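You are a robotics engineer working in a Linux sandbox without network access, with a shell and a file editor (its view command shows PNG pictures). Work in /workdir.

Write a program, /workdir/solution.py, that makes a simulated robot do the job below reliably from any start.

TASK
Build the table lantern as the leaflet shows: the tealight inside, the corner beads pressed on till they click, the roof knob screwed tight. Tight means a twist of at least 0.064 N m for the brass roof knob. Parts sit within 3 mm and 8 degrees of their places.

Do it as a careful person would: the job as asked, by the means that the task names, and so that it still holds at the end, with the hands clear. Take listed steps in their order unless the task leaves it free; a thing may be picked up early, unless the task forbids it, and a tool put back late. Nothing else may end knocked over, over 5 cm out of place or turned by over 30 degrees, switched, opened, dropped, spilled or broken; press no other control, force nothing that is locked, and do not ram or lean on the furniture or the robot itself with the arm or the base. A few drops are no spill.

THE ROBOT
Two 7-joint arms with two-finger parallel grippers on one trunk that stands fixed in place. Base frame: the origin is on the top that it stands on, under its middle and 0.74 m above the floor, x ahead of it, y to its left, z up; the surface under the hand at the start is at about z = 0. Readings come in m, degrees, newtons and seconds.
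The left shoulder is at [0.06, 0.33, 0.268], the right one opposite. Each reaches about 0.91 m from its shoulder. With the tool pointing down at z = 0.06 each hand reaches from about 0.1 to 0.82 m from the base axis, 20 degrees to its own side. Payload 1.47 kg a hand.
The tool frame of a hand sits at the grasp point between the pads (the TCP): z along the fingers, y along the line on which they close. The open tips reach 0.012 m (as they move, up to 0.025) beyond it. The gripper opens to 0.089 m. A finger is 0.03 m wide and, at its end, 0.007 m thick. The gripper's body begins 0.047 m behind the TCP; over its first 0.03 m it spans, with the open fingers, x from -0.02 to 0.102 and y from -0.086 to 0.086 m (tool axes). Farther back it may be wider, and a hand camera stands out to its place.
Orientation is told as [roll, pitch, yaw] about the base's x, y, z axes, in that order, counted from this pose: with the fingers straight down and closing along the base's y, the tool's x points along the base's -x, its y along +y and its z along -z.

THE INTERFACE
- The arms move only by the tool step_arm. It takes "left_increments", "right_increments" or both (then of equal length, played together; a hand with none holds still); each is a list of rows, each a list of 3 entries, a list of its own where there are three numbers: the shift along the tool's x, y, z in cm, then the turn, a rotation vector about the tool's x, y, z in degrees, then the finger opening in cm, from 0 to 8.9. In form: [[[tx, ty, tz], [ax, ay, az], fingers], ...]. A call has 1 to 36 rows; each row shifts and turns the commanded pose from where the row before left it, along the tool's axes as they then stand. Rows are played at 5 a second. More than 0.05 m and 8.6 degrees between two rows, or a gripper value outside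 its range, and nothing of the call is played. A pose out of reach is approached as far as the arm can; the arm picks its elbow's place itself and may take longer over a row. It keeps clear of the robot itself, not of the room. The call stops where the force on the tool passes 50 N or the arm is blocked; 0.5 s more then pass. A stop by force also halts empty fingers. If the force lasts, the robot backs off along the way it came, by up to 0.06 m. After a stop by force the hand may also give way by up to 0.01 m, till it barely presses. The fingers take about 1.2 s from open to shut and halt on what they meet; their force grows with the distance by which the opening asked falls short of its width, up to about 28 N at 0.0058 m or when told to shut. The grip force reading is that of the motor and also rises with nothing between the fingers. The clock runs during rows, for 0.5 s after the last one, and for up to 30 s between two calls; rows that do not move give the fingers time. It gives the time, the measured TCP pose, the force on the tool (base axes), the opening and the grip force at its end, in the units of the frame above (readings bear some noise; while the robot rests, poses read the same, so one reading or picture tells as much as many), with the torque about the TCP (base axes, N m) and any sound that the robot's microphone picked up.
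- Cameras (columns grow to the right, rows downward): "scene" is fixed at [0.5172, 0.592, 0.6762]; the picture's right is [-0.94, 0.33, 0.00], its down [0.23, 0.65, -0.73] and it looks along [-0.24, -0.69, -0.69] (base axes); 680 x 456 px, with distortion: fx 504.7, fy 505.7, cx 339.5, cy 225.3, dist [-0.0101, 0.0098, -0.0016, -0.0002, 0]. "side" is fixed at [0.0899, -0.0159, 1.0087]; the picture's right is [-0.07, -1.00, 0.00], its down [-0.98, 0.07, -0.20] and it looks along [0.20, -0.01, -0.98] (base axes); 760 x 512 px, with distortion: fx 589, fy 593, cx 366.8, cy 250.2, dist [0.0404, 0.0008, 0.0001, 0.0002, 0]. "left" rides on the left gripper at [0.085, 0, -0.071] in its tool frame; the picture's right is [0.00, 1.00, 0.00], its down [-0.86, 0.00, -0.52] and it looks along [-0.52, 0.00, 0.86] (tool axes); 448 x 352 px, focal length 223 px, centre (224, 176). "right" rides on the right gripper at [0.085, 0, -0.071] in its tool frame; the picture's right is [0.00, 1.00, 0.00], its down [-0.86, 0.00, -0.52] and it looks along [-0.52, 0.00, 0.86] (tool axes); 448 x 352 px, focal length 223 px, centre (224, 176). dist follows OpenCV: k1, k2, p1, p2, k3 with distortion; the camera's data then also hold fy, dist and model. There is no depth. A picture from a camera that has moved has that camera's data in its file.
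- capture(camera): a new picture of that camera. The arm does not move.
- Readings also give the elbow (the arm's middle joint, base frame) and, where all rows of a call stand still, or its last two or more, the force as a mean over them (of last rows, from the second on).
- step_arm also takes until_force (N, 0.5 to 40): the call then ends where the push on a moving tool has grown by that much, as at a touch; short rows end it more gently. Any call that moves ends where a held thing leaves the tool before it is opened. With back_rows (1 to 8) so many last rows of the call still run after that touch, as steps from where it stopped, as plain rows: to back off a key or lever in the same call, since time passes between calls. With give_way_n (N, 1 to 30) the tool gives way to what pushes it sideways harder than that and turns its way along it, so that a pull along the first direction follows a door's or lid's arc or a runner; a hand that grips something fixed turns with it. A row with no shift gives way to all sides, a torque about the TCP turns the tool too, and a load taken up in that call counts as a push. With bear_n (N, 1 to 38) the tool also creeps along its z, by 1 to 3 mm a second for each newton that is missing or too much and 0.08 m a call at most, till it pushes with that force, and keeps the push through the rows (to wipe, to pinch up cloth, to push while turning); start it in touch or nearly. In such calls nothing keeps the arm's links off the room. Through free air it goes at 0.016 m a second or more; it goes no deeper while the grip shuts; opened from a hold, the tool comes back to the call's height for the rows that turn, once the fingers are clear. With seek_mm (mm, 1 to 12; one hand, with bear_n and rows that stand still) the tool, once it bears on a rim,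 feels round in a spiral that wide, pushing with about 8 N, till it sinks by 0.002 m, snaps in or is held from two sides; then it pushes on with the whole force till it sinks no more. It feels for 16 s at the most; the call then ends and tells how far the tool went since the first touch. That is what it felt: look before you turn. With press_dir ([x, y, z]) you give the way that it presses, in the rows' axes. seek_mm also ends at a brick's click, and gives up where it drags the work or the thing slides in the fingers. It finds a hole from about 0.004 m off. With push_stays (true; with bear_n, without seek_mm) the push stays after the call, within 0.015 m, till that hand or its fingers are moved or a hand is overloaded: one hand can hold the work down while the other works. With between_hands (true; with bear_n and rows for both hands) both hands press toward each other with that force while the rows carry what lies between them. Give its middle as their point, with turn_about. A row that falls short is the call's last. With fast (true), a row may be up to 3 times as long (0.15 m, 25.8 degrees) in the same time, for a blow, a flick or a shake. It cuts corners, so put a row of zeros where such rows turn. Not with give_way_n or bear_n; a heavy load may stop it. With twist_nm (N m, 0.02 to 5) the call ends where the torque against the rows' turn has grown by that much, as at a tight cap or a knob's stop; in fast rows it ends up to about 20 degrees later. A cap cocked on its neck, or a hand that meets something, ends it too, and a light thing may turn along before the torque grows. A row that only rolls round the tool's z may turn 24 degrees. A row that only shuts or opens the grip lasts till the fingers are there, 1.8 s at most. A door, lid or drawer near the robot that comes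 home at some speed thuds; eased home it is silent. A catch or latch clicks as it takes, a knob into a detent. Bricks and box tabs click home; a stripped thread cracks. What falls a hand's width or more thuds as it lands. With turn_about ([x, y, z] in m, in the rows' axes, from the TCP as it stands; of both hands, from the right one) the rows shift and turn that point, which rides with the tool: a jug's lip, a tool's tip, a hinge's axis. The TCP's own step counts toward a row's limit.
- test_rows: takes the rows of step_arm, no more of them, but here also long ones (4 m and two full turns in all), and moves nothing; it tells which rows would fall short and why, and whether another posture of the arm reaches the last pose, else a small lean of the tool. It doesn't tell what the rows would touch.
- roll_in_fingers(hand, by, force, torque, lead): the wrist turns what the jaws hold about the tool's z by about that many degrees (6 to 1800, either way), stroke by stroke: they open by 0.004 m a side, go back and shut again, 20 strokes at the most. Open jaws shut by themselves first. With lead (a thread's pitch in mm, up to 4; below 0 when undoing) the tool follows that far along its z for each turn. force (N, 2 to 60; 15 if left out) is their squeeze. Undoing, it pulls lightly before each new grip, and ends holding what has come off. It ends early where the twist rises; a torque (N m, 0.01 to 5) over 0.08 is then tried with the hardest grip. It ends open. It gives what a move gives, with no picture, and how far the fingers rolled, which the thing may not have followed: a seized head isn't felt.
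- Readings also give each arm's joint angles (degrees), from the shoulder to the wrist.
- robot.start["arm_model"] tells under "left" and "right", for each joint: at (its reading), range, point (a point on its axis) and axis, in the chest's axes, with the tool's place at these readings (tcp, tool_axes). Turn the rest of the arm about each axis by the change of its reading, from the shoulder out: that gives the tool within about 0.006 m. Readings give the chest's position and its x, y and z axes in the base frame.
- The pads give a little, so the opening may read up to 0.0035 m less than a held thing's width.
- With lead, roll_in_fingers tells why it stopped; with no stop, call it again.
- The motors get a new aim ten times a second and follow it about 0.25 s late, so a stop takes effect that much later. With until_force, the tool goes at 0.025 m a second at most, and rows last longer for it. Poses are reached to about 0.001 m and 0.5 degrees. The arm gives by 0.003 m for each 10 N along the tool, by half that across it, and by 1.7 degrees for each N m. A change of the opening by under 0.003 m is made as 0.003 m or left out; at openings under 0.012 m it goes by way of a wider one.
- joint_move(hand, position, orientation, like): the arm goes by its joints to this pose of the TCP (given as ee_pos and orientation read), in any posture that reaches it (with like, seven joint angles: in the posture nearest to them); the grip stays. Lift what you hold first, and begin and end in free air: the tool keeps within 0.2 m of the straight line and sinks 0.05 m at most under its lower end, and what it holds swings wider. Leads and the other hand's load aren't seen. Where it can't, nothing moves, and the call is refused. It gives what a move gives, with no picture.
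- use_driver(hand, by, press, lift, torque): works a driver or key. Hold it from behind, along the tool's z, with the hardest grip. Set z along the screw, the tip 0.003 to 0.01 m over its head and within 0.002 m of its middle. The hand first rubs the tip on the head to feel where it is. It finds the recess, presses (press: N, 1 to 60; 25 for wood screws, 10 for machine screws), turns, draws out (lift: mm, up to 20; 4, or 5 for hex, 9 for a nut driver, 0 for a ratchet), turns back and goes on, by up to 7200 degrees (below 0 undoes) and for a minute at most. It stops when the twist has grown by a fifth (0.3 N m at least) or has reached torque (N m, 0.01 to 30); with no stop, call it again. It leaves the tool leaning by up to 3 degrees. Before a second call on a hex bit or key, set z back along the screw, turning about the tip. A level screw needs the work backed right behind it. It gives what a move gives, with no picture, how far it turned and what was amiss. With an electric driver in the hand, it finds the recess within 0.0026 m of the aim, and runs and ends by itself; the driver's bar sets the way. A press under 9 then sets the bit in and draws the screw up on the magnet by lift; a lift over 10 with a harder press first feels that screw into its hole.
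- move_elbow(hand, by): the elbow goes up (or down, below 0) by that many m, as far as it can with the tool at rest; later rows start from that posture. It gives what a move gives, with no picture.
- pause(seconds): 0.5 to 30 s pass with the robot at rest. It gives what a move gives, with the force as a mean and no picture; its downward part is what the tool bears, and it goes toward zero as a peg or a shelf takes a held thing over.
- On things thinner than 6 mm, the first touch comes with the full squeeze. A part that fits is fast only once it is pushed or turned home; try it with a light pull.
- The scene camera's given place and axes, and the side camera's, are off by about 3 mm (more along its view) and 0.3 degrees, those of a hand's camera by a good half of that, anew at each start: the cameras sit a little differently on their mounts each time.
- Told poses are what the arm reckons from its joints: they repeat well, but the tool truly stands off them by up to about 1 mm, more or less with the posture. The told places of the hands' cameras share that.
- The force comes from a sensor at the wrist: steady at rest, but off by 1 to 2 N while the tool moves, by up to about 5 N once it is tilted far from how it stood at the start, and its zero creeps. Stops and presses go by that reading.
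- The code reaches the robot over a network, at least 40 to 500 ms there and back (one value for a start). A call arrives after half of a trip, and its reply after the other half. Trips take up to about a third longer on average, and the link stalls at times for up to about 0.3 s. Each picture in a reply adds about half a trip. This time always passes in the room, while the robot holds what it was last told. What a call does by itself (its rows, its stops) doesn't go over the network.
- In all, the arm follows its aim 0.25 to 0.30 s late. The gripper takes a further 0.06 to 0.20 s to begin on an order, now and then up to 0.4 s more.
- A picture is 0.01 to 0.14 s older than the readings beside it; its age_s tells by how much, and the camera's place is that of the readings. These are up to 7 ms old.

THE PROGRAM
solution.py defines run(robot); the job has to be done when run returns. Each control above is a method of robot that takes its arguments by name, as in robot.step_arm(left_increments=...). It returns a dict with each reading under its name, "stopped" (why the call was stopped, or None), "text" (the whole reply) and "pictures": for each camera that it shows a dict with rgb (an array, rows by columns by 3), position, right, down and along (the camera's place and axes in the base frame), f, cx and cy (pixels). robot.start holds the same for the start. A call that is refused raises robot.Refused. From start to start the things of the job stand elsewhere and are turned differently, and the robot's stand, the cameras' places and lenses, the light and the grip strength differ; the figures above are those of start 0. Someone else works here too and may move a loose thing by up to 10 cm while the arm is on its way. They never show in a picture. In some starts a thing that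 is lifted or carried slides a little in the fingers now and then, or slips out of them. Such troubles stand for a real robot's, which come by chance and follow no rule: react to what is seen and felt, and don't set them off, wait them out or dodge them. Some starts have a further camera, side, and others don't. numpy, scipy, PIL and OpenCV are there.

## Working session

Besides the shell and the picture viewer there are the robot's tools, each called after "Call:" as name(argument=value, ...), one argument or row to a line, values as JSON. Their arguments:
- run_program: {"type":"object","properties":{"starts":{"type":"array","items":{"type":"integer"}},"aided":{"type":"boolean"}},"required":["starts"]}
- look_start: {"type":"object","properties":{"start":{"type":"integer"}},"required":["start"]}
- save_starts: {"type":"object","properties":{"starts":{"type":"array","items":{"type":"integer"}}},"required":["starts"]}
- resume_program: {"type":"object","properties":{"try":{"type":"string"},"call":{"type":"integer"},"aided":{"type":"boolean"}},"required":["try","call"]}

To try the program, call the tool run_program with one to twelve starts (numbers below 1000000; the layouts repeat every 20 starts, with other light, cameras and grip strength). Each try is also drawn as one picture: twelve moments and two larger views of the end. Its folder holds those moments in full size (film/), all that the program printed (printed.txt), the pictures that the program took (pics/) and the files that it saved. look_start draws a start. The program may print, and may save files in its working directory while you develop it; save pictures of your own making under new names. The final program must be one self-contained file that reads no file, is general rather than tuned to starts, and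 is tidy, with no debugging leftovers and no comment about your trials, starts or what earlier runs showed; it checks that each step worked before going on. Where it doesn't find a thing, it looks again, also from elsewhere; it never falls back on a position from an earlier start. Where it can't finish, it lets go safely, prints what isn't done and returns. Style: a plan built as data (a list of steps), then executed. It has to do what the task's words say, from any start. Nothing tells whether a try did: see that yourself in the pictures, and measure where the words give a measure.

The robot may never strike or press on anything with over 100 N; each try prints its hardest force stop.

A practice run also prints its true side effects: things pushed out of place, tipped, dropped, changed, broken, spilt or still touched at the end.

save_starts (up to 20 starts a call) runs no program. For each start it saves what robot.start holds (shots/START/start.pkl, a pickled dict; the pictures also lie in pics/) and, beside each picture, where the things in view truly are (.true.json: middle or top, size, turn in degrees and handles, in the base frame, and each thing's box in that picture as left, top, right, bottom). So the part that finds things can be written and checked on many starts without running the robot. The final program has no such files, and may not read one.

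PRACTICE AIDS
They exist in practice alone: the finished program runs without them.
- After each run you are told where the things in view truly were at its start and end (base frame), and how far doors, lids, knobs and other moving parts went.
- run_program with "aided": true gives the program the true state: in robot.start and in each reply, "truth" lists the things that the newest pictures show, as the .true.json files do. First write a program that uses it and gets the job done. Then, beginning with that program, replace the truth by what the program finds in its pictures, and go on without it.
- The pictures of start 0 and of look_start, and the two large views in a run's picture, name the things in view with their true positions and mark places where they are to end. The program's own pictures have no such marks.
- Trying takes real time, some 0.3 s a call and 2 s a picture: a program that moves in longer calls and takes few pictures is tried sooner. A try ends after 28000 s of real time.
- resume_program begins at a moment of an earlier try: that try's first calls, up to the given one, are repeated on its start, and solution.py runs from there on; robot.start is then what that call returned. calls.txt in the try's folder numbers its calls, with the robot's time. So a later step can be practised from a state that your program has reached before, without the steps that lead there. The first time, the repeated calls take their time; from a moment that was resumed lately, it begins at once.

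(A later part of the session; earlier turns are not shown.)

```bash
cd /workdir && ls && wc -l src/*.py
```

```text
att.py
dbg.py
dev.py
drops.pkl
ds.py
e1.py
e10.py
e11.py
e12.py
e13.py
e14.py
e15.py
e16.py
e2.py
e3.py
e4.py
e5.py
e6.py
e7.py
e8.py
e9.py
ed.py
ed1.py
geo.py
held.pkl
hs.py
lg.sh
lib0.py
m1.py
m1b.py
m1c.py
mk.sh
mont.py
pics
runs
shots
solution.py
src
src_032
start0
t.py
t1.py
t10.py
t11.py
t12.py
t13.py
t14.py
t15.py
t16.py
t17.py
t18.py
t19.py
t2.py
t20.py
t21.py
t22.py
t23.py
t24.py
t25.py
t26.py
t27.py
t28.py
t29.py
t3.py
t30.py
t31.py
t32.py
t33.py
t34.py
t4.py
t5.py
t6.py
t7.py
t8.py
t9.py
tl.sh
tr.py
v
vis.py
x0.py
x1.py
x2.py
x3.py
  194 src/a_base.py
  142 src/b_hand.py
  224 src/c_view.py
  221 src/d_parts.py
  138 src/e_find.py
  206 src/f_bench.py
  626 src/g_job.py
 1751 total
```

```bash
cd /workdir && cat src/a_base.py src/b_hand.py
```

```text
"""Builds the table lantern as its leaflet shows.

Lengths are in millimetres and angles in degrees, in the robot's base frame.
"""
import contextlib
import copy
import functools
import itertools
from collections.abc import Callable
from dataclasses import dataclass, replace

import cv2
import numpy as np
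from scipy.spatial.transform import Rotation

# ---------------------------------------------------------------- geometry

UP = np.array([0.0, 0.0, 1.0])
TOOL_DOWN = np.diag([-1.0, 1.0, -1.0])


class Trouble(Exception):
    """A step did not work out as planned."""


class Missing(Trouble):
    """A part is not where it was."""

    def __init__(self, part):
        super().__init__(f"the {part.kind.name} is not where it was")
        self.part = part


class Crowded(Trouble):
    """No hand can get at any of some parts."""

    def __init__(self, parts):
        super().__init__(f"the {parts[0].kind.name} is out of reach")
        self.parts = parts


class GiveUp(Trouble):
    """Trying again will not help."""


def vec(*values):
    return np.array(values, float)


def norm(v):
    return float(np.linalg.norm(v))


def lattice(xs, ys, zs):
    return np.stack(np.meshgrid(xs, ys, zs), -1).reshape(-1, 3).astype(float)


def rot(turn):
    """The rotation matrix of a rotation vector."""
    return cv2.Rodrigues(np.radians(np.asarray(turn, float)))[0]


def turn_of(R):
    """The rotation vector of a rotation matrix that turns by less than half a turn."""
    sine = vec(R[2, 1] - R[1, 2], R[0, 2] - R[2, 0], R[1, 0] - R[0, 1]) / 2
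    return sine / max(norm(sine), 1e-12) * np.degrees(np.arctan2(norm(sine), (np.trace(R) - 1) / 2))


def rz(angle):
    c, s = np.cos(np.radians(angle)), np.sin(np.radians(angle))
    return np.array([[c, -s, 0], [s, c, 0], [0, 0, 1]])


def heading(v):
    return float(np.degrees(np.arctan2(v[1], v[0])))


def wrap(angle, period=360):
    return (angle + period / 2) % period - period / 2


class Pose:
    """A place p and axes R; a @ b chains two poses."""

    def __init__(self, p=(0, 0, 0), R=None):
        self.p = np.array(p, float)
        self.R = np.eye(3) if R is None else R

    def __matmul__(self, other):
        return Pose(self.at(other.p), self.R @ other.R)

    def at(self, points):
        return np.asarray(points, float) @ self.R.T + self.p

    def inverse(self):
        return Pose(-self.R.T @ self.p, self.R.T)

    def shifted(self, by):
        return Pose(self.p + by, self.R)

    def at_height(self, z):
        return Pose((self.p[0], self.p[1], z), self.R)

    def nudged(self, six):
        """Shifted along and turned about its own axes."""
        return self @ Pose(six[:3], rot(six[3:]))

    def near(self, other, shift, turn):
        cosine = (np.trace(self.R.T @ other.R) - 1) / 2
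        return norm(self.p - other.p) <= shift and cosine >= np.cos(np.radians(turn))

    @property
    def yaw(self):
        return heading(self.R[:, 1]) - 90

    @property
    def lean(self):
        return np.degrees(np.arccos(np.clip(self.R[2, 2], -1, 1)))


def upright(x, y, z=0.0, yaw=0.0):
    return Pose((x, y, z), rz(yaw))


def tool_down(x, y, z, yaw):
    return Pose((x, y, z), rz(yaw) @ TOOL_DOWN)


# A solid is an array of boxes; each box is its middle, its three axes and its half sizes.

def box(xs, ys, zs):
    ends = np.array([xs, ys, zs], float)
    return np.vstack([ends.mean(1), np.eye(3), abs(ends[:, 1] - ends[:, 0]) / 2])[None]


def column(radius, zs):
    slab = box((-.97 * radius, .97 * radius), (-.45 * radius, .45 * radius), zs)
    return around(slab, 4, 45)


def placed(rows, pose):
    """Boxes or edges taken to a pose: the first row is a point, all but the last are directions."""
    rows = rows.copy()
    rows[:, :-1] = rows[:, :-1] @ pose.R.T
    rows[:, 0] += pose.p
    return rows


def around(rows, count=4, step=90):
    return np.concatenate([placed(rows, upright(0, 0, 0, step * k)) for k in range(count)])


def corners(block):
    return block[0] + (lattice((-1, 1), (-1, 1), (-1, 1)) * block[4]) @ block[1:4]


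def heights(solid):
    """How low and how high each box reaches."""
    reach = (abs(solid[:, 1:4, 2]) * solid[:, 4]).sum(1)
    return solid[:, 0, 2] - reach, solid[:, 0, 2] + reach


def gap(solid, other):
    """The gap between two solids, below zero where they overlap."""
    a, b = np.broadcast_arrays(solid[:, None], other[None])
    ways = np.cross(a[:, :, 1:4, None], b[:, :, None, 1:4]).reshape(*a.shape[:2], 9, 3)
    ways = np.concatenate([a[:, :, 1:4], b[:, :, 1:4], ways], 2)
    length = np.linalg.norm(ways, axis=3)
    apart = abs(ways @ (b - a)[:, :, 0, :, None])
    for c in (a, b):
        apart -= abs(ways @ c[:, :, 1:4].swapaxes(2, 3)) @ c[:, :, 4, :, None]
    return np.where(length > .01, apart[..., 0] / np.maximum(length, .01), -np.inf).max(2).min(initial=np.inf)


def grown(solid, by):
    solid = solid.copy()
    solid[:, 4] += by
    return solid


def inside(points, solid):
    local = np.einsum("bij,pbj->pbi", solid[:, 1:4], points[:, None] - solid[:, 0])
    return (abs(local) < solid[:, 4]).all(2).any(1)


def hidden(points, eye, solid):
    """Which points the solid hides from the eye."""
    axes, half = solid[:, 1:4], solid[:, 4]
    start = np.einsum("bij,bj->bi", axes, eye - solid[:, 0])
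    way = np.einsum("bij,pj->pbi", axes, points - eye) + 1e-9
    a, b = (-half - start) / way, (half - start) / way
    enter, leave = np.minimum(a, b).max(2), np.maximum(a, b).min(2)
    short_of_point = 1 - 3 / np.linalg.norm(points - eye, axis=1)[:, None]
    return ((enter < leave) & (leave > 0) & (enter < short_of_point)).any(1)


# ---------------------------------------------------------------- the hands

OPEN, PAD = 88.9, 18.0
ROW_SHIFT, ROW_TURN, MOST_ROWS = 48.0, 8.3, 36
SCATTER, TRUST = vec(.7, .7, .7, .4, .4, .4), vec(.25, .25, .25, .08, .08, .08)
SHOULDER_Z, TOOL_LENGTH, WRIST_OFFSET, SPAN = 268.0, 247.0, 76.0, (114.0, 641.0)


def tilt_of(tool):
    return 180 - tool.lean


def tip_reach(opening):
    """How far the finger tips reach beyond the TCP; they swing forward as they close."""
    return np.sqrt(55.0 ** 2 - ((opening - 18) / 2) ** 2) - 30


def fingers(opening):
    tip, half = tip_reach(opening), opening / 2
    return around(np.concatenate([box((-16, 16), (half, half + 7.5), (tip - 22, tip)),
                                  box((-16, 16), (half, half + 14), (tip - 42, tip - 22)),
                                  box((-18, 18), (max(half - 8, .7 * half), half + 28), (tip - 58, tip - 42)),
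                                  box((-18, 18), (.6 * half, .25 * opening + 65), (-85, tip - 58))]), 2, 180)


def gripper(opening):
    """The gripper with its camera as a solid in the tool's frame."""
    return np.concatenate([fingers(opening),
                           box((-24, 24), (-52, 52), (-85, -47)),
                           box((-36, 36), (-55, 55), (-130, -85)),
                           box((-45, 45), (-55, 55), (-250, -130)),
                           box((-62, -35), (-18, 18), (-122, -80)),
                           box((68, 103), (-20, 20), (-110, -58))])


@functools.cache
def hull(opening):
    """Points just outside the gripper's corners."""
    return np.concatenate([corners(block) for block in grown(gripper(opening), 4)])


class Hand:
    """One arm with its gripper and camera. Its aim is the pose that was last commanded."""

    def __init__(self, robot, side):
        self.robot, self.side = robot, side
        self.sign = 1 if side == "left" else -1
        self.shoulder = vec(60, 330 * self.sign, SHOULDER_Z)
        self.mount, self.calibrated, self.heard = np.zeros(6), False, ""
        self.barred = []    # poses that have turned out to be beyond it
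        self.read(robot.start)
        self.aim, self.grip = self.pose, min(self.width, OPEN)

    def read(self, reply):
        roll, pitch, yaw = reply[self.side + "_orientation"]
        self.pose = Pose(1000 * np.array(reply[self.side + "_ee_pos"]),
                         rz(yaw) @ rot((0, pitch, 0)) @ rot((roll, 0, 0)) @ TOOL_DOWN)
        self.width = 1000 * reply[self.side + "_width"]
        self.twist = reply[self.side + "_ft_torque"][2]
        self.joints = reply[self.side + "_joint angles"]
        self.elbow = 1000 * np.array(reply[self.side + "_elbow"])
        self.heard += str(reply.get("heard", ""))
        self.reply = reply

    def wrist(self, pose):
        """The angle of the last joint at a pose, with the elbow straight up."""
        return wrap(self.sign * (pose.yaw - heading(pose.p - self.shoulder)) - 180)

    def margin(self, pose):
        """How far a pose lies within the arm's reach."""
        axis = pose.R[:, 2]
        out = pose.p - TOOL_LENGTH * axis - self.shoulder
        across = out - axis * (out @ axis)
        span = norm(out - WRIST_OFFSET * across / norm(across))
        beside_shoulder = norm((pose.p - 200 * axis - self.shoulder)[:2])
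        return min(span - SPAN[0], SPAN[1] - span, beside_shoulder - 172)

    def polar(self, pose, wrist):
        """A pose as numbers that blend into a path round the shoulder, short of the wrist's stop."""
        out = pose.p - self.shoulder
        yaw = heading(out) + self.sign * (wrist + 180)
        return np.r_[norm(out[:2]), heading(out), out[2], yaw, turn_of(rz(-yaw) @ pose.R @ TOOL_DOWN)]

    def from_polar(self, radius, bearing, height, yaw, *tilt):
        return Pose(self.shoulder + rz(bearing) @ (radius, 0, height), rz(yaw) @ rot(tilt) @ TOOL_DOWN)

    def path(self, way, shift=ROW_SHIFT):
        """The poses, one to a row, that lead from the aim through those of a way."""
        wrist = self.joints[6] + wrap(self.wrist(self.aim) - self.joints[6])
        a, poses = self.polar(self.aim, wrist), []
        for pose in way:
            turn = wrap(self.wrist(pose) - wrist)
            wrist = wrist + turn if abs(turn) < 20 else self.wrist(pose)
            b = self.polar(pose, wrist)
            length = norm((b - a)[:3] * (1, np.radians(max(a[0], b[0])), 1))
            count = int(np.ceil(max(1, length / shift, norm((b - a)[3:]) / ROW_TURN)))
            poses += [self.from_polar(*c) for c in np.linspace(a, b, count + 1)[1:]]
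            a = b
        return poses

    def rows(self, poses):
        steps = [a.inverse() @ b for a, b in zip([self.aim] + poses, poses)]
        return [[(step.p / 10).tolist(), np.round(turn_of(step.R), 6).tolist(), self.grip / 10] for step in steps]

    def reaches(self, way):
        poses = self.path(way)
        rows = self.rows(poses[::-1 - len(poses) // MOST_ROWS][::-1])
        return "every row is in reach" in self.robot.test_rows(**{self.side + "_increments": rows})["text"]

    def move(self, *way, grip=None, shift=ROW_SHIFT, rest=0, **options):
        """Goes through the poses; gives why the arm stopped early, or None."""
        self.grip = self.grip if grip is None else float(np.clip(grip, 0, OPEN))
        poses = self.path(way or [self.aim], shift)
        poses += poses[-1:] * rest
        if "until_force" in options:    # a tilted tool feels its own weight as it moves
            options["until_force"] += tilt_of(self.aim) / 6
        rows, stopped = self.rows(poses), None
        while rows and not stopped:
            self.read(self.robot.step_arm(**{self.side + "_increments": rows[:MOST_ROWS]}, **options))
            rows, stopped = rows[MOST_ROWS:], self.reply["stopped"]
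        aim = poses[-1]
        if stopped:
            aim = min(self.path(way or [self.aim], .3), key=lambda pose: norm(pose.p - self.pose.p))
        if aim.near(self.pose, 10, 10):
            miss = aim.inverse() @ self.pose
            miss = np.r_[miss.p, turn_of(miss.R)]
            self.aim = aim.nudged(miss - np.clip(miss, -SCATTER, SCATTER) * (1 - TRUST * bool(way)))
        else:
            self.aim = self.pose
        return stopped

    def do(self, control, **arguments):
        """Uses one of the robot's own controls on this hand; gives why it stopped."""
        self.read(getattr(self.robot, control)(hand=self.side, **arguments))
        self.aim = self.pose
        return self.reply["stopped"]

    def look(self):
        self.read(self.robot.capture(camera=self.side))
        return View(self, self.reply["pictures"][self.side])
```

```bash
cd /workdir && cat src/c_view.py src/d_parts.py
```

```text
# ---------------------------------------------------------------- measuring by edges

# An edge sample is a point, its direction with the thing's inside to the left, and a tint:
# the mix of red, green and blue in which the inside is the brighter. A mix that sums to 0 is a hue, in light or shade.
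ANY, REDDER, YELLOWER, WHITER = (0, 0, 0), (1, 0, 0), (0, 0, -1), (.5, 0, .5)
BRASSY, COPPERY, LESS_GREEN = (1, 0, -1), (1, -1, 0), (2, -3, 1)


def line(a, b, tint, step=3.0):
    a, b = vec(*a), vec(*b)
    count = max(2, int(norm(b - a) / step))
    points = a + (np.arange(count)[:, None] + .5) / count * (b - a)
    return np.stack(np.broadcast_arrays(points, (b - a) / norm(b - a), vec(*tint)), 1)


def ring(middle, radius, tint, count=24, axes=np.eye(3)):
    angles = np.arange(count) * 2 * np.pi / count
    out = np.stack([np.cos(angles), np.sin(angles), 0 * angles], 1)
    return np.stack(np.broadcast_arrays(vec(*middle) + radius * out @ axes.T,
                                        np.cross(UP, out) @ axes.T, vec(*tint)), 1)


def square(half, z, tint, trim=1.0, step=3.0):
    return around(line((half, trim - half, z), (half, half - trim, z), tint, step))


def hole(edges):
    return edges * vec(1, -1, 1)[:, None]


def flanks(eye, x, y, radius, zs, tint, step=4.0):
    """The two sides of an upright cylinder as the eye sees it."""
    across = rz(heading(eye - (x, y, 0)))[:, 1] * radius
    low, high = vec(x, y, zs[0]), vec(x, y, zs[1])
    return np.concatenate([line(low + across, high + across, tint, step),
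                           line(high - across, low - across, tint, step)])


def drum(eye, radius, height, tint):
    """The outline of an upright cylinder as the eye sees it."""
    top, foot = ring((0, 0, height), radius, tint, 40), ring((0, 0, 0), radius, tint, 40)
    return np.where(foot[:, :1] @ eye[:, None] > radius ** 2, foot, top)


def outline(eye, block, tint, step=3.0):
    """The edges of a box that stand out against what lies behind it."""
    middle, half, edges = block[0, 0], block[0, 4], []
    for k in range(3):
        along, first, second = np.roll(np.eye(3), -k, 0)
        for a, b in ((first, second), (second, -first), (-first, -second), (-second, first)):
            corner = middle + (a + b) * half
            facing = [(eye - corner) @ side > 0 for side in (a, b)]
            if facing[0] != facing[1]:
                reach = along * (half - 1) * (1 if facing[0] else -1)
                edges.append(line(corner - reach, corner + reach, tint, step))
    return np.concatenate(edges)


def ball(eye, middle, radius, tint):
    """The outline of a ball as the eye sees it."""
    toward = (eye - middle) / norm(eye - middle)
    across = rz(heading(toward))[:, 1]
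    return ring(middle, radius * (1 + .5 * (radius / norm(eye - middle)) ** 2), tint, 28,
                np.stack([across, np.cross(toward, across), toward], 1))


# Hue, saturation and brightness, once the table's felt has set the white balance.
COLOURS = {"felt": ((72, 160), (.1, .34), (50, 225)),
           "wood": ((28, 70), (.07, .78), (135, 999)),
           "white": ((-60, 300), (0, .22), (160, 999)),
           "copper": ((14, 33), (.5, 1), (70, 999)),
           "brass": ((30, 58), (.45, 1), (50, 999)),
           "red": ((-20, 14), (.55, 1), (50, 999)),
           "yellow": ((37, 62), (.44, 1), (90, 999)),
           "green": ((72, 150), (.35, 1), (45, 200)),
           "blue": ((200, 250), (.25, 1), (45, 999)),
           "any": ((-60, 300), (0, 1), (0, 9999))}
FELT = vec(128, 150, 123)
TABLE = lattice(np.arange(-40, 720, 4), np.arange(-680, 440, 4), 0)


def bits_of(colours):
    return sum(1 << list(COLOURS).index(name) for name in colours.split())


class View:
    """A picture of a hand's camera."""

    def __init__(self, hand, picture):
        self.hand = hand
        self.image = picture["rgb"].astype(np.float32)
        u, _, v = np.linalg.svd(np.array([picture["right"], picture["down"], picture["along"]]).T)
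        self.told = Pose(1000 * np.array(picture["position"]), u @ v)
        self.focal, self.middle = picture["f"], vec(picture["cx"] - .5, picture["cy"] - .5)
        self.tool = hand.pose
        self.fingers = placed(fingers(hand.width), hand.pose)

    def colours(self):
        """For each pixel one bit per colour; no bit on the border and on the gripper."""
        image = cv2.GaussianBlur(self.image, (3, 3), .6) + 1
        shown = np.zeros(image.shape[:2], np.uint8)
        shown[1:-18, 1:-1] = 1
        for block in self.fingers:
            cv2.fillConvexPoly(shown, cv2.convexHull(np.int32(self.pixels(corners(block)) + .5)), 0)
        spots = self.spots(TABLE)
        table = np.vstack([image[spots][shown[spots] > 0], FELT])
        greenness = table[:, 1] / table[:, 0]
        felt = np.median(table[greenness >= np.percentile(greenness, 60)], 0)
        hsv = cv2.cvtColor(np.float32(image * FELT / felt), cv2.COLOR_RGB2HSV)
        hsv[..., 0] = (hsv[..., 0] + 60) % 360 - 60
        bits = sum(((hsv >= np.transpose(limits)[0]) & (hsv <= np.transpose(limits)[1])).all(2) << bit
                   for bit, limits in enumerate(COLOURS.values()))
        bits = np.where(bits & 1, bits_of("felt any"), bits)
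        return np.where(np.median(image, 2) > 235, bits_of("wood white any"), bits) * shown

    @property
    def camera(self):
        return self.told.nudged(self.hand.mount)

    def pixels(self, points, camera=None):
        seen = (camera or self.camera).inverse().at(points)
        return self.middle + self.focal * seen[..., :2] / np.maximum(seen[..., 2:], 1)

    def spots(self, points):
        """The rows and columns of the pixels nearest to the points."""
        pixels = np.clip(self.pixels(points) + .5, 0, vec(*self.image.shape[1::-1]) - 1).astype(int)
        return pixels[..., 1], pixels[..., 0]

    def samples(self, points):
        """The picture's red, green and blue at rows of points."""
        return cv2.remap(self.image, self.pixels(points).astype(np.float32), None, cv2.INTER_LINEAR)

    def shows(self, points, colours):
        """Which points the picture shows in one of the colours, and which it shows at all."""
        bits = self.colours[self.spots(points)]
        return bits & bits_of(colours) > 0, bits > 0

    def sees(self, points, blinds=None):
        """Which points are in the picture and not behind the fingers or the blinds."""
        pixels = self.pixels(points)
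        inside = ((pixels > 3) & (pixels < vec(*self.image.shape[1::-1]) - (4, 18))).all(1)
        solid = self.fingers if blinds is None else np.concatenate([self.fingers, blinds])
        return inside & ~hidden(points, self.camera.p, solid)

    def covered(self, solid):
        """Which pixels show the solid."""
        rows, columns = self.image.shape[:2]
        rays = (lattice(np.arange(1.5, columns, 4), np.arange(1.5, rows, 4), self.focal) - (*self.middle, 0)) * 4
        return hidden(self.camera.at(rays), self.camera.p, solid).reshape(rows // 4, -1).repeat(4, 0).repeat(4, 1)

    def match(self, edges, reach):
        """For each sample the nearest strong edge: its pixel, its normal and its strength."""
        pixels = self.pixels(edges[:, 0])
        along = self.pixels(edges[:, 0] + .1 * edges[:, 1]) - pixels
        along /= np.linalg.norm(along, axis=1)[:, None] + 1e-12
        out = along[:, ::-1] * (-1, 1)
        steps = np.arange(-reach - 1, reach + 1.01, .25)
        grid = (pixels[:, None, None] + steps[:, None, None] * out[:, None, None]
                + vec(-.8, 0, .8)[:, None] * along[:, None, None]).reshape(len(edges), -1, 2)
        profile = cv2.remap(self.image, grid.astype(np.float32), None, cv2.INTER_CUBIC,
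                            borderMode=cv2.BORDER_REPLICATE).reshape(len(edges), -1, 3, 3).mean(2)
        hue, tint, steps = profile / (profile.sum(2, keepdims=True) + 30), edges[:, 2], steps[3:-3]
        fall = profile[:, :-6] - profile[:, 6:]
        right_hue = np.einsum("psc,pc->ps", hue[:, :-6] - hue[:, 6:], tint) + ~tint.any(1)[:, None]
        right_hue = np.clip(15 * cv2.dilate(right_hue, np.ones((1, 7))) - .2, 0, 1)
        strength = np.where(tint.sum(1)[:, None], np.einsum("psc,pc->ps", fall, tint),
                            .7 * np.linalg.norm(fall, axis=2) * right_hue)
        before, here, after = strength[:, :-2], strength[:, 1:-1], strength[:, 2:]
        peaks = np.where((here >= before) & (here > after), here, 0)
        best = np.arange(len(edges)), np.argmax(peaks * np.exp(-.5 * (steps[1:-1] / reach) ** 2), 1)
        bend = np.minimum(before[best] - 2 * here[best] + after[best], -1e-6)
        offset = steps[1:-1][best[1]] + np.clip((before[best] - after[best]) / bend / 8, -.25, .25)
        return pixels + offset[:, None] * out, out, peaks[best]

    def agreement(self, edges):
        """How clearly the picture has edges right at the samples, from 0 to 1."""
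        edges = edges[self.sees(edges[:, 0])]
        return np.sqrt(np.minimum(self.match(edges, 2)[2] / 40, 1)).mean() if len(edges) else 0


def fit(edges_for, pose, views, spread, reaches=(4, 3, 2, 1.5), blinds=None, mount_spread=0):
    """Lays a thing's edges on the pictures.

    Gives its pose and the share of its visible edges that are where they belong. With a
    mount_spread it also learns how the camera sits on the hand.
    """
    spread = np.r_[spread, mount_spread * vec(1, 1, 1, .1, .1, .1), .3]
    free = np.flatnonzero(spread)
    hand, x, share = views[0].hand, np.zeros(13), 0.0
    mounts = {view.hand: view.hand.mount for view in views}
    for reach in reaches:
        now, matches, visible = pose.nudged(x[:6]), [], 0
        for view in views:
            edges = edges_for(now.inverse().at(view.camera.p))
            edges = edges[view.sees(now.at(edges[:, 0]), blinds)]
            visible += len(edges)
            if len(edges):
                pixels, out, strength = view.match(placed(edges, now), reach)
                found = strength > 8
                matches.append((view, edges[found], pixels[found], out[found]))
        if sum(len(match[1]) for match in matches) < 8:
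            share = 0.0
            break

        def misses(x):
            at = pose.nudged(x[:6])
            return np.concatenate([
                ((view.pixels(at.at(edges[:, 0]), view.told.nudged(mounts[view.hand] + x[6:12])) - pixels) * out).sum(1)
                + x[12] for view, edges, pixels, out in matches])

        for _ in range(3):
            miss = misses(x)
            slope = np.stack([(misses(x + 1e-3 * np.eye(13)[k]) - miss) / 1e-3 for k in free], 1)
            weight = 2 / (1 + (4 * miss / reach) ** 2) ** 1.5
            prior = 1 / spread[free] ** 2
            x[free] -= np.linalg.solve(slope.T @ (slope * weight[:, None]) + np.diag(prior),
                                       slope.T @ (weight * miss) + prior * x[free])
        hand.mount = mounts[hand] + x[6:12]
        share = (abs(misses(x)) < .7).sum() / visible
    hand.mount = hand.mount if share > .6 else mounts[hand]
    return pose.nudged(x[:6]), share


# ---------------------------------------------------------------- the parts

# A part's frame lies in the middle of its underside, with z up.
ROD, ROD_TOP, BASE_TOP, POST_TOP, BEAD_HEIGHT = 50.0, 132.0, 18.0, 114.0, 15.0
CORNERS = [(ROD, ROD), (-ROD, ROD), (-ROD, -ROD), (ROD, -ROD)]
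SPINS = tuple(lattice(0, 0, (0, 22.5, 45, 67.5)))
TILTS, STEEP = (0, -10, -20, -30, 15, 30, 40), (-45, 45, -60, 60)


@dataclass(frozen=True)
class Grip:
    """A way to hold a sort of part."""
    tips: tuple            # where the finger tips go
    width: float           # what they meet there
    opening: float
    play: float            # how far the part can slide before it falls
    turns: tuple = (0,)    # the turns of the tool that will do
    tilts: tuple = TILTS   # the tilts with which the part can go straight to its seat
    short: float = 0       # how far above its seat it is let go


@dataclass(eq=False)
class Kind:
    """A sort of part. A sign is points, colours and whether the points show them; the first sign lies on the part."""
    name: str
    solid: np.ndarray
    edges: Callable
    signs: list
    grip: Grip = None
    symmetry: float = 0    # the least turn that leaves it the same; 0 for a round part
    rest: float = 0        # how high it stands when it is laid out
    turns: range = range(1)    # the turns at which it is looked for
    stances: tuple = ((0, 0, 0),)   # turns that only a close look tells apart
    alike: tuple = ((0, 0, 0),)     # turns about its middle that keep its rough shape
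    motif: tuple = None    # a point of its motif that is plain when the part is upside down
    lean: float = .3       # how far it may lean where it stands
    swing: float = 2       # how much of a swing between the pads a picture can tell
    sunk: float = -1       # how deep it stands in its rack
    vivid: bool = False    # its tint stands out against anything, not just against the felt
    radius: float = 0      # of a ball, which stands on a flat that has the hole in it

    def body(self):
        """Points all through it."""
        steps = lattice(*[np.linspace(-1, 1, 4)] * 3)
        return np.vstack([block[0] + (steps * block[4]) @ block[1:4] for block in grown(self.solid, -1.5)])

    @property
    def middle(self):
        return (self.body.min(0) + self.body.max(0)) / 2

    def turned(self, pose, turn):
        """A pose turned about the part's middle."""
        return pose @ Pose(self.middle, rot(turn)) @ Pose(-self.middle)

    def edges_in_rack(self, eye):
        edges = self.edges(eye)
        return edges[edges[:, 0, 2] > self.sunk]

    def edges_anywhere(self, eye):
        return self.edges(eye) * vec(1, 1, self.vivid)[:, None]


def slab(half, zs):
    return box((-half, half), (-half, half), zs)


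def on_ring(radius, z, count=16):
    return ring((0, 0, z), radius, ANY, count)[:, 0]


def on_disc(radius, z):
    return np.vstack([on_ring(radius, z, 8), on_ring(radius / 2, z, 4)])


def on_square(half, z, step=20):
    return square(half, z, ANY, 0, step)[:, 0]


def base_edges(eye):
    recess = placed(hole(square(10.8, BASE_TOP, REDDER, 2.5)), upright(ROD, ROD))
    rods = [flanks(eye, x, y, 2, (30, ROD_TOP - 6), YELLOWER) for x, y in CORNERS]
    return np.concatenate([square(69, BASE_TOP, REDDER, 7), around(recess),
                           hole(ring((0, 0, BASE_TOP), 23.4, REDDER, 36))] + rods)


def post_edges(eye):
    top = np.concatenate([line((10, a, 100), (10, b, 100), ANY, 1.2) for a, b in ((-9, -3), (3, 9))])
    sides = outline(eye, POST.solid, ANY, 6)
    if eye[2] < 130:
        return sides
    return np.concatenate([around(top), hole(ring((0, 0, 100), 2.4, REDDER, 16)), sides[sides[:, 0, 2] < 99.9]])


def frame_edges(eye):
    return np.concatenate([square(64, 9, REDDER, 6), hole(square(40, 9, REDDER, 4)),
                           around(hole(ring((ROD, ROD, 9), 2.5, REDDER, 12)))])


def roof_edges(eye):
    """An eave shows as an edge only where the slope above it faces the eye."""
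    eaves = around(np.concatenate([line((46.8, -34, 9.3), (46.8, 34, 9.3), COPPERY),
                                   line((45.8, 35.8, 9.3), (35.8, 45.8, 9.3), COPPERY, 2)]))
    slope = .65 * np.cross(eaves[:, 1], UP) + .76 * UP
    return np.concatenate([eaves[((eye - eaves[:, 0]) * slope).sum(1) > 3], ring((0, 0, 51.5), 11.85, ANY)])


def panel(colour, tint, motif):
    def border(x, z):
        return np.vstack([lattice((-x, x), 0, np.linspace(20, 85, 6)), lattice(np.linspace(-30, 30, 6), 0, z)])

    def edges(eye):
        """Seen edge on, only its corners tell where it is, so they count eight times."""
        side = np.copysign(43.5, eye[0])
        every = np.concatenate([outline(eye, pane, tint, 10), line((side, -.5, 95), (side, .5, 95), ANY)])
        return np.repeat(every, np.where(every[:, 1, 1], 8, 1), 0)

    pane = box((-43.5, 43.5), (-1.5, 1.5), (0, 95))
    return Kind(colour + " panel", pane, edges, [(border(38, 85), colour, True), (border(52, 105), colour, False)],
                Grip((0, 0, 71), 3, 30, 20), symmetry=180, rest=4, turns=range(0, 180, 6),
                stances=((0, 0, 0), (4, 0, 0), (-4, 0, 0)), alike=((0, 0, 0), (0, 90, 0)), motif=motif,
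                lean=2, sunk=12, vivid=True)


BASE = Kind("base", np.concatenate([slab(69, (0, BASE_TOP)), around(box((48, 52), (48, 52), (0, ROD_TOP)))]),
            base_edges,
            [(lattice((-62, -20, 20, 62), (-62, -20, 20, 62), BASE_TOP), "wood white", True),
             (on_square(77, 14), "felt", True)],
            Grip((ROD, ROD, 72), 4, 30, 0, (0, 45, 90, 135, 180, 225, 270, 315)), symmetry=90, turns=range(0, 90, 5))
DISH = Kind("dish", column(22.5, (0, 14)), lambda eye: drum(eye, 22.5, 14, BRASSY),
            [(on_disc(17, 10), "brass wood white", True), (on_ring(20, 12), "brass", True),
             (on_ring(29, 7), "felt", True)], Grip((0, 0, 6.5), 45, 62, 7), swing=.3)
TEALIGHT = Kind("tealight", column(19, (0, 17)), lambda eye: drum(eye, 19, 17, WHITER),
                [(on_disc(15, 17), "white", True), (on_ring(26, 10), "felt", True)], Grip((0, 0, 11.5), 38, 56, 5), swing=.3)
POST = Kind("post", slab(10, (0, 100)), post_edges,
            [(lattice((-5, 5), (-5, 5), (25, 50, 75, 96)), "wood brass", True),
             (on_square(16, 100, 8), "wood brass", False)],
            Grip((0, 0, 73), 20, 36, 22, (0, 90, 180, 270)), symmetry=360, rest=12,
            stances=SPINS, alike=SPINS)
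RED, YELLOW = panel("red", (1, -1, 0), (18, 0, 63)), panel("yellow", (0, 1, -1), (0, 0, 72))
GREEN, BLUE = panel("green", (-.5, 1, -.5), (0, 0, 73)), panel("blue", (-.5, -.5, 1), (15, 0, 34))
BY_THE_EDGES = Grip((0, 0, 60), 87, OPEN, 3, (90,), STEEP, short=62)
FRAME = Kind("frame", around(box((40, 64), (-40, 64), (0, 9))), frame_edges,
             [(np.vstack([on_square(46, 9, 30), on_square(58, 9)]), "wood white", True),
              (lattice((-25, 0, 25), (-25, 0, 25), 9), "wood white", False), (on_square(72, 9), "wood white", False)],
             Grip((52, 0, 1.5), 24, 44, 7, (90, 270)), symmetry=90, rest=14, turns=range(0, 90, 5))
BEAD = Kind("bead", column(8, (0, 15)), lambda eye: ball(eye, vec(0, 0, 7), 8.5, LESS_GREEN),
            [(on_disc(5, 7), "white wood", True), (on_ring(13, 7), "felt", True)], Grip((0, 0, 1.5), 16, 32, 6),
            swing=0, radius=8.5)
ROOF = Kind("roof", np.concatenate([around(box((-47, 47), (-35, 35), (0, 10)), 2), slab(34, (10, 20)),
                                    slab(23, (20, 30)), column(12, (30, 50)), slab(2, (50, 58))]), roof_edges,
            [(np.vstack([on_square(39, 12), on_square(25, 25, 25)]), "copper", True), (on_square(55, 7), "felt", True)],
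            Grip((0, 0, 37), 24, 44, 12, (0, 30, 60)), symmetry=90, turns=range(0, 90, 6))
KNOB = Kind("knob", column(9.5, (0, 17.5)), lambda eye: ball(eye, vec(0, 0, 8), 9.6, BRASSY),
            [(on_disc(6, 8), "brass", True), (on_ring(15, 8), "felt", True)], Grip((0, 0, 2), 19.5, 36, 6, tilts=(0,)),
            swing=0, radius=9.6)

# The posts come in a row on a dark board.
PEGS = lattice((-81, -27, 27, 81), 0, POST.rest)
BOARD = box((-104, 104), (-28.5, 28.5), (0, POST.rest))
RACK = Kind("post rack", BOARD,
            lambda eye: np.concatenate([outline(eye, BOARD, ANY, 6)]
                                       + [placed(square(10, 100, REDDER), Pose(peg)) for peg in PEGS]),
            [(np.vstack([PEGS + z * UP for z in (20, 45, 70, 95)]), "wood brass", True),
             (lattice(np.linspace(-98, 98, 9), (-21, 21), POST.rest), "felt wood white", False),
             (np.vstack([lattice(np.linspace(-98, 98, 9), (-35, 35), 6), lattice((-111, 111), (-18, 0, 18), 6)]), "felt", True)],
            symmetry=180, turns=range(0, 180, 4))

# The leaflet leans away from its lower edge.
LEAN = Pose(R=rot((0, -60, 0)))
LEAFLET = Kind("leaflet", placed(box((0, 297), (-210, 210), (-6, 0)), LEAN),
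               lambda eye: placed(outline(LEAN.inverse().at(eye), box((0, 297), (-210, 210), (-1, 0)), WHITER, 10), LEAN),
               [(LEAN.at(np.vstack([lattice(8, np.linspace(-200, 200, 21), 0), lattice((40, 80), (-200, 200), 0)])),
                 "white wood", True), (lattice(-6, np.linspace(-200, 200, 21), 0), "white wood", False),
                (LEAN.at(lattice((10, 30, 50), (-220, 220), 0)), "felt", True)], symmetry=360, turns=range(-12, 13, 2))


@dataclass(eq=False)
class Part:
    kind: Kind
    pose: Pose
    hole: np.ndarray = None    # the way that a ball's hole faces, unless it is underneath

    @property
    def grip(self):
        """The grip for the part as it lies. A fallen post or ball has to be stood up before it can be fitted."""
        kind = self.kind
        if kind.motif and self.pose.lean > 15:
            flat = abs(self.pose.R[2, 1]) > .8
            return BY_THE_EDGES if flat else replace(kind.grip, tilts=TILTS + STEEP, short=BY_THE_EDGES.short)
        return replace(kind.grip, tilts=()) if self.hole is not None or self.pose.lean > 50 else kind.grip

    @property
    def solid(self):
        return placed(self.kind.solid, self.pose)

    def edges(self, eye):
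        return placed(self.kind.edges(self.pose.inverse().at(eye)), self.pose)


@dataclass(eq=False)
class Load(Part):
    """A part between the fingers; its pose is in the tool's frame."""
    grip: Grip = None
    taken: Pose = None    # its pose when the fingers shut on it
    origin: Part = None   # as it stood before


def solid_of(parts):
    return np.concatenate([np.zeros((0, 5, 3))] + [part.solid for part in parts])


def edges_of(parts, among):
    """The edges of some parts of an assembly, without those that later parts cover."""
    def edges(eye):
        each = [part.edges(eye) for part in parts]
        covers = [grown(solid_of(among[among.index(part) + 1:]), 1.5) for part in parts]
        return np.concatenate([own[~inside(own[:, 0], cover)] for own, cover in zip(each, covers)])
    return edges
```

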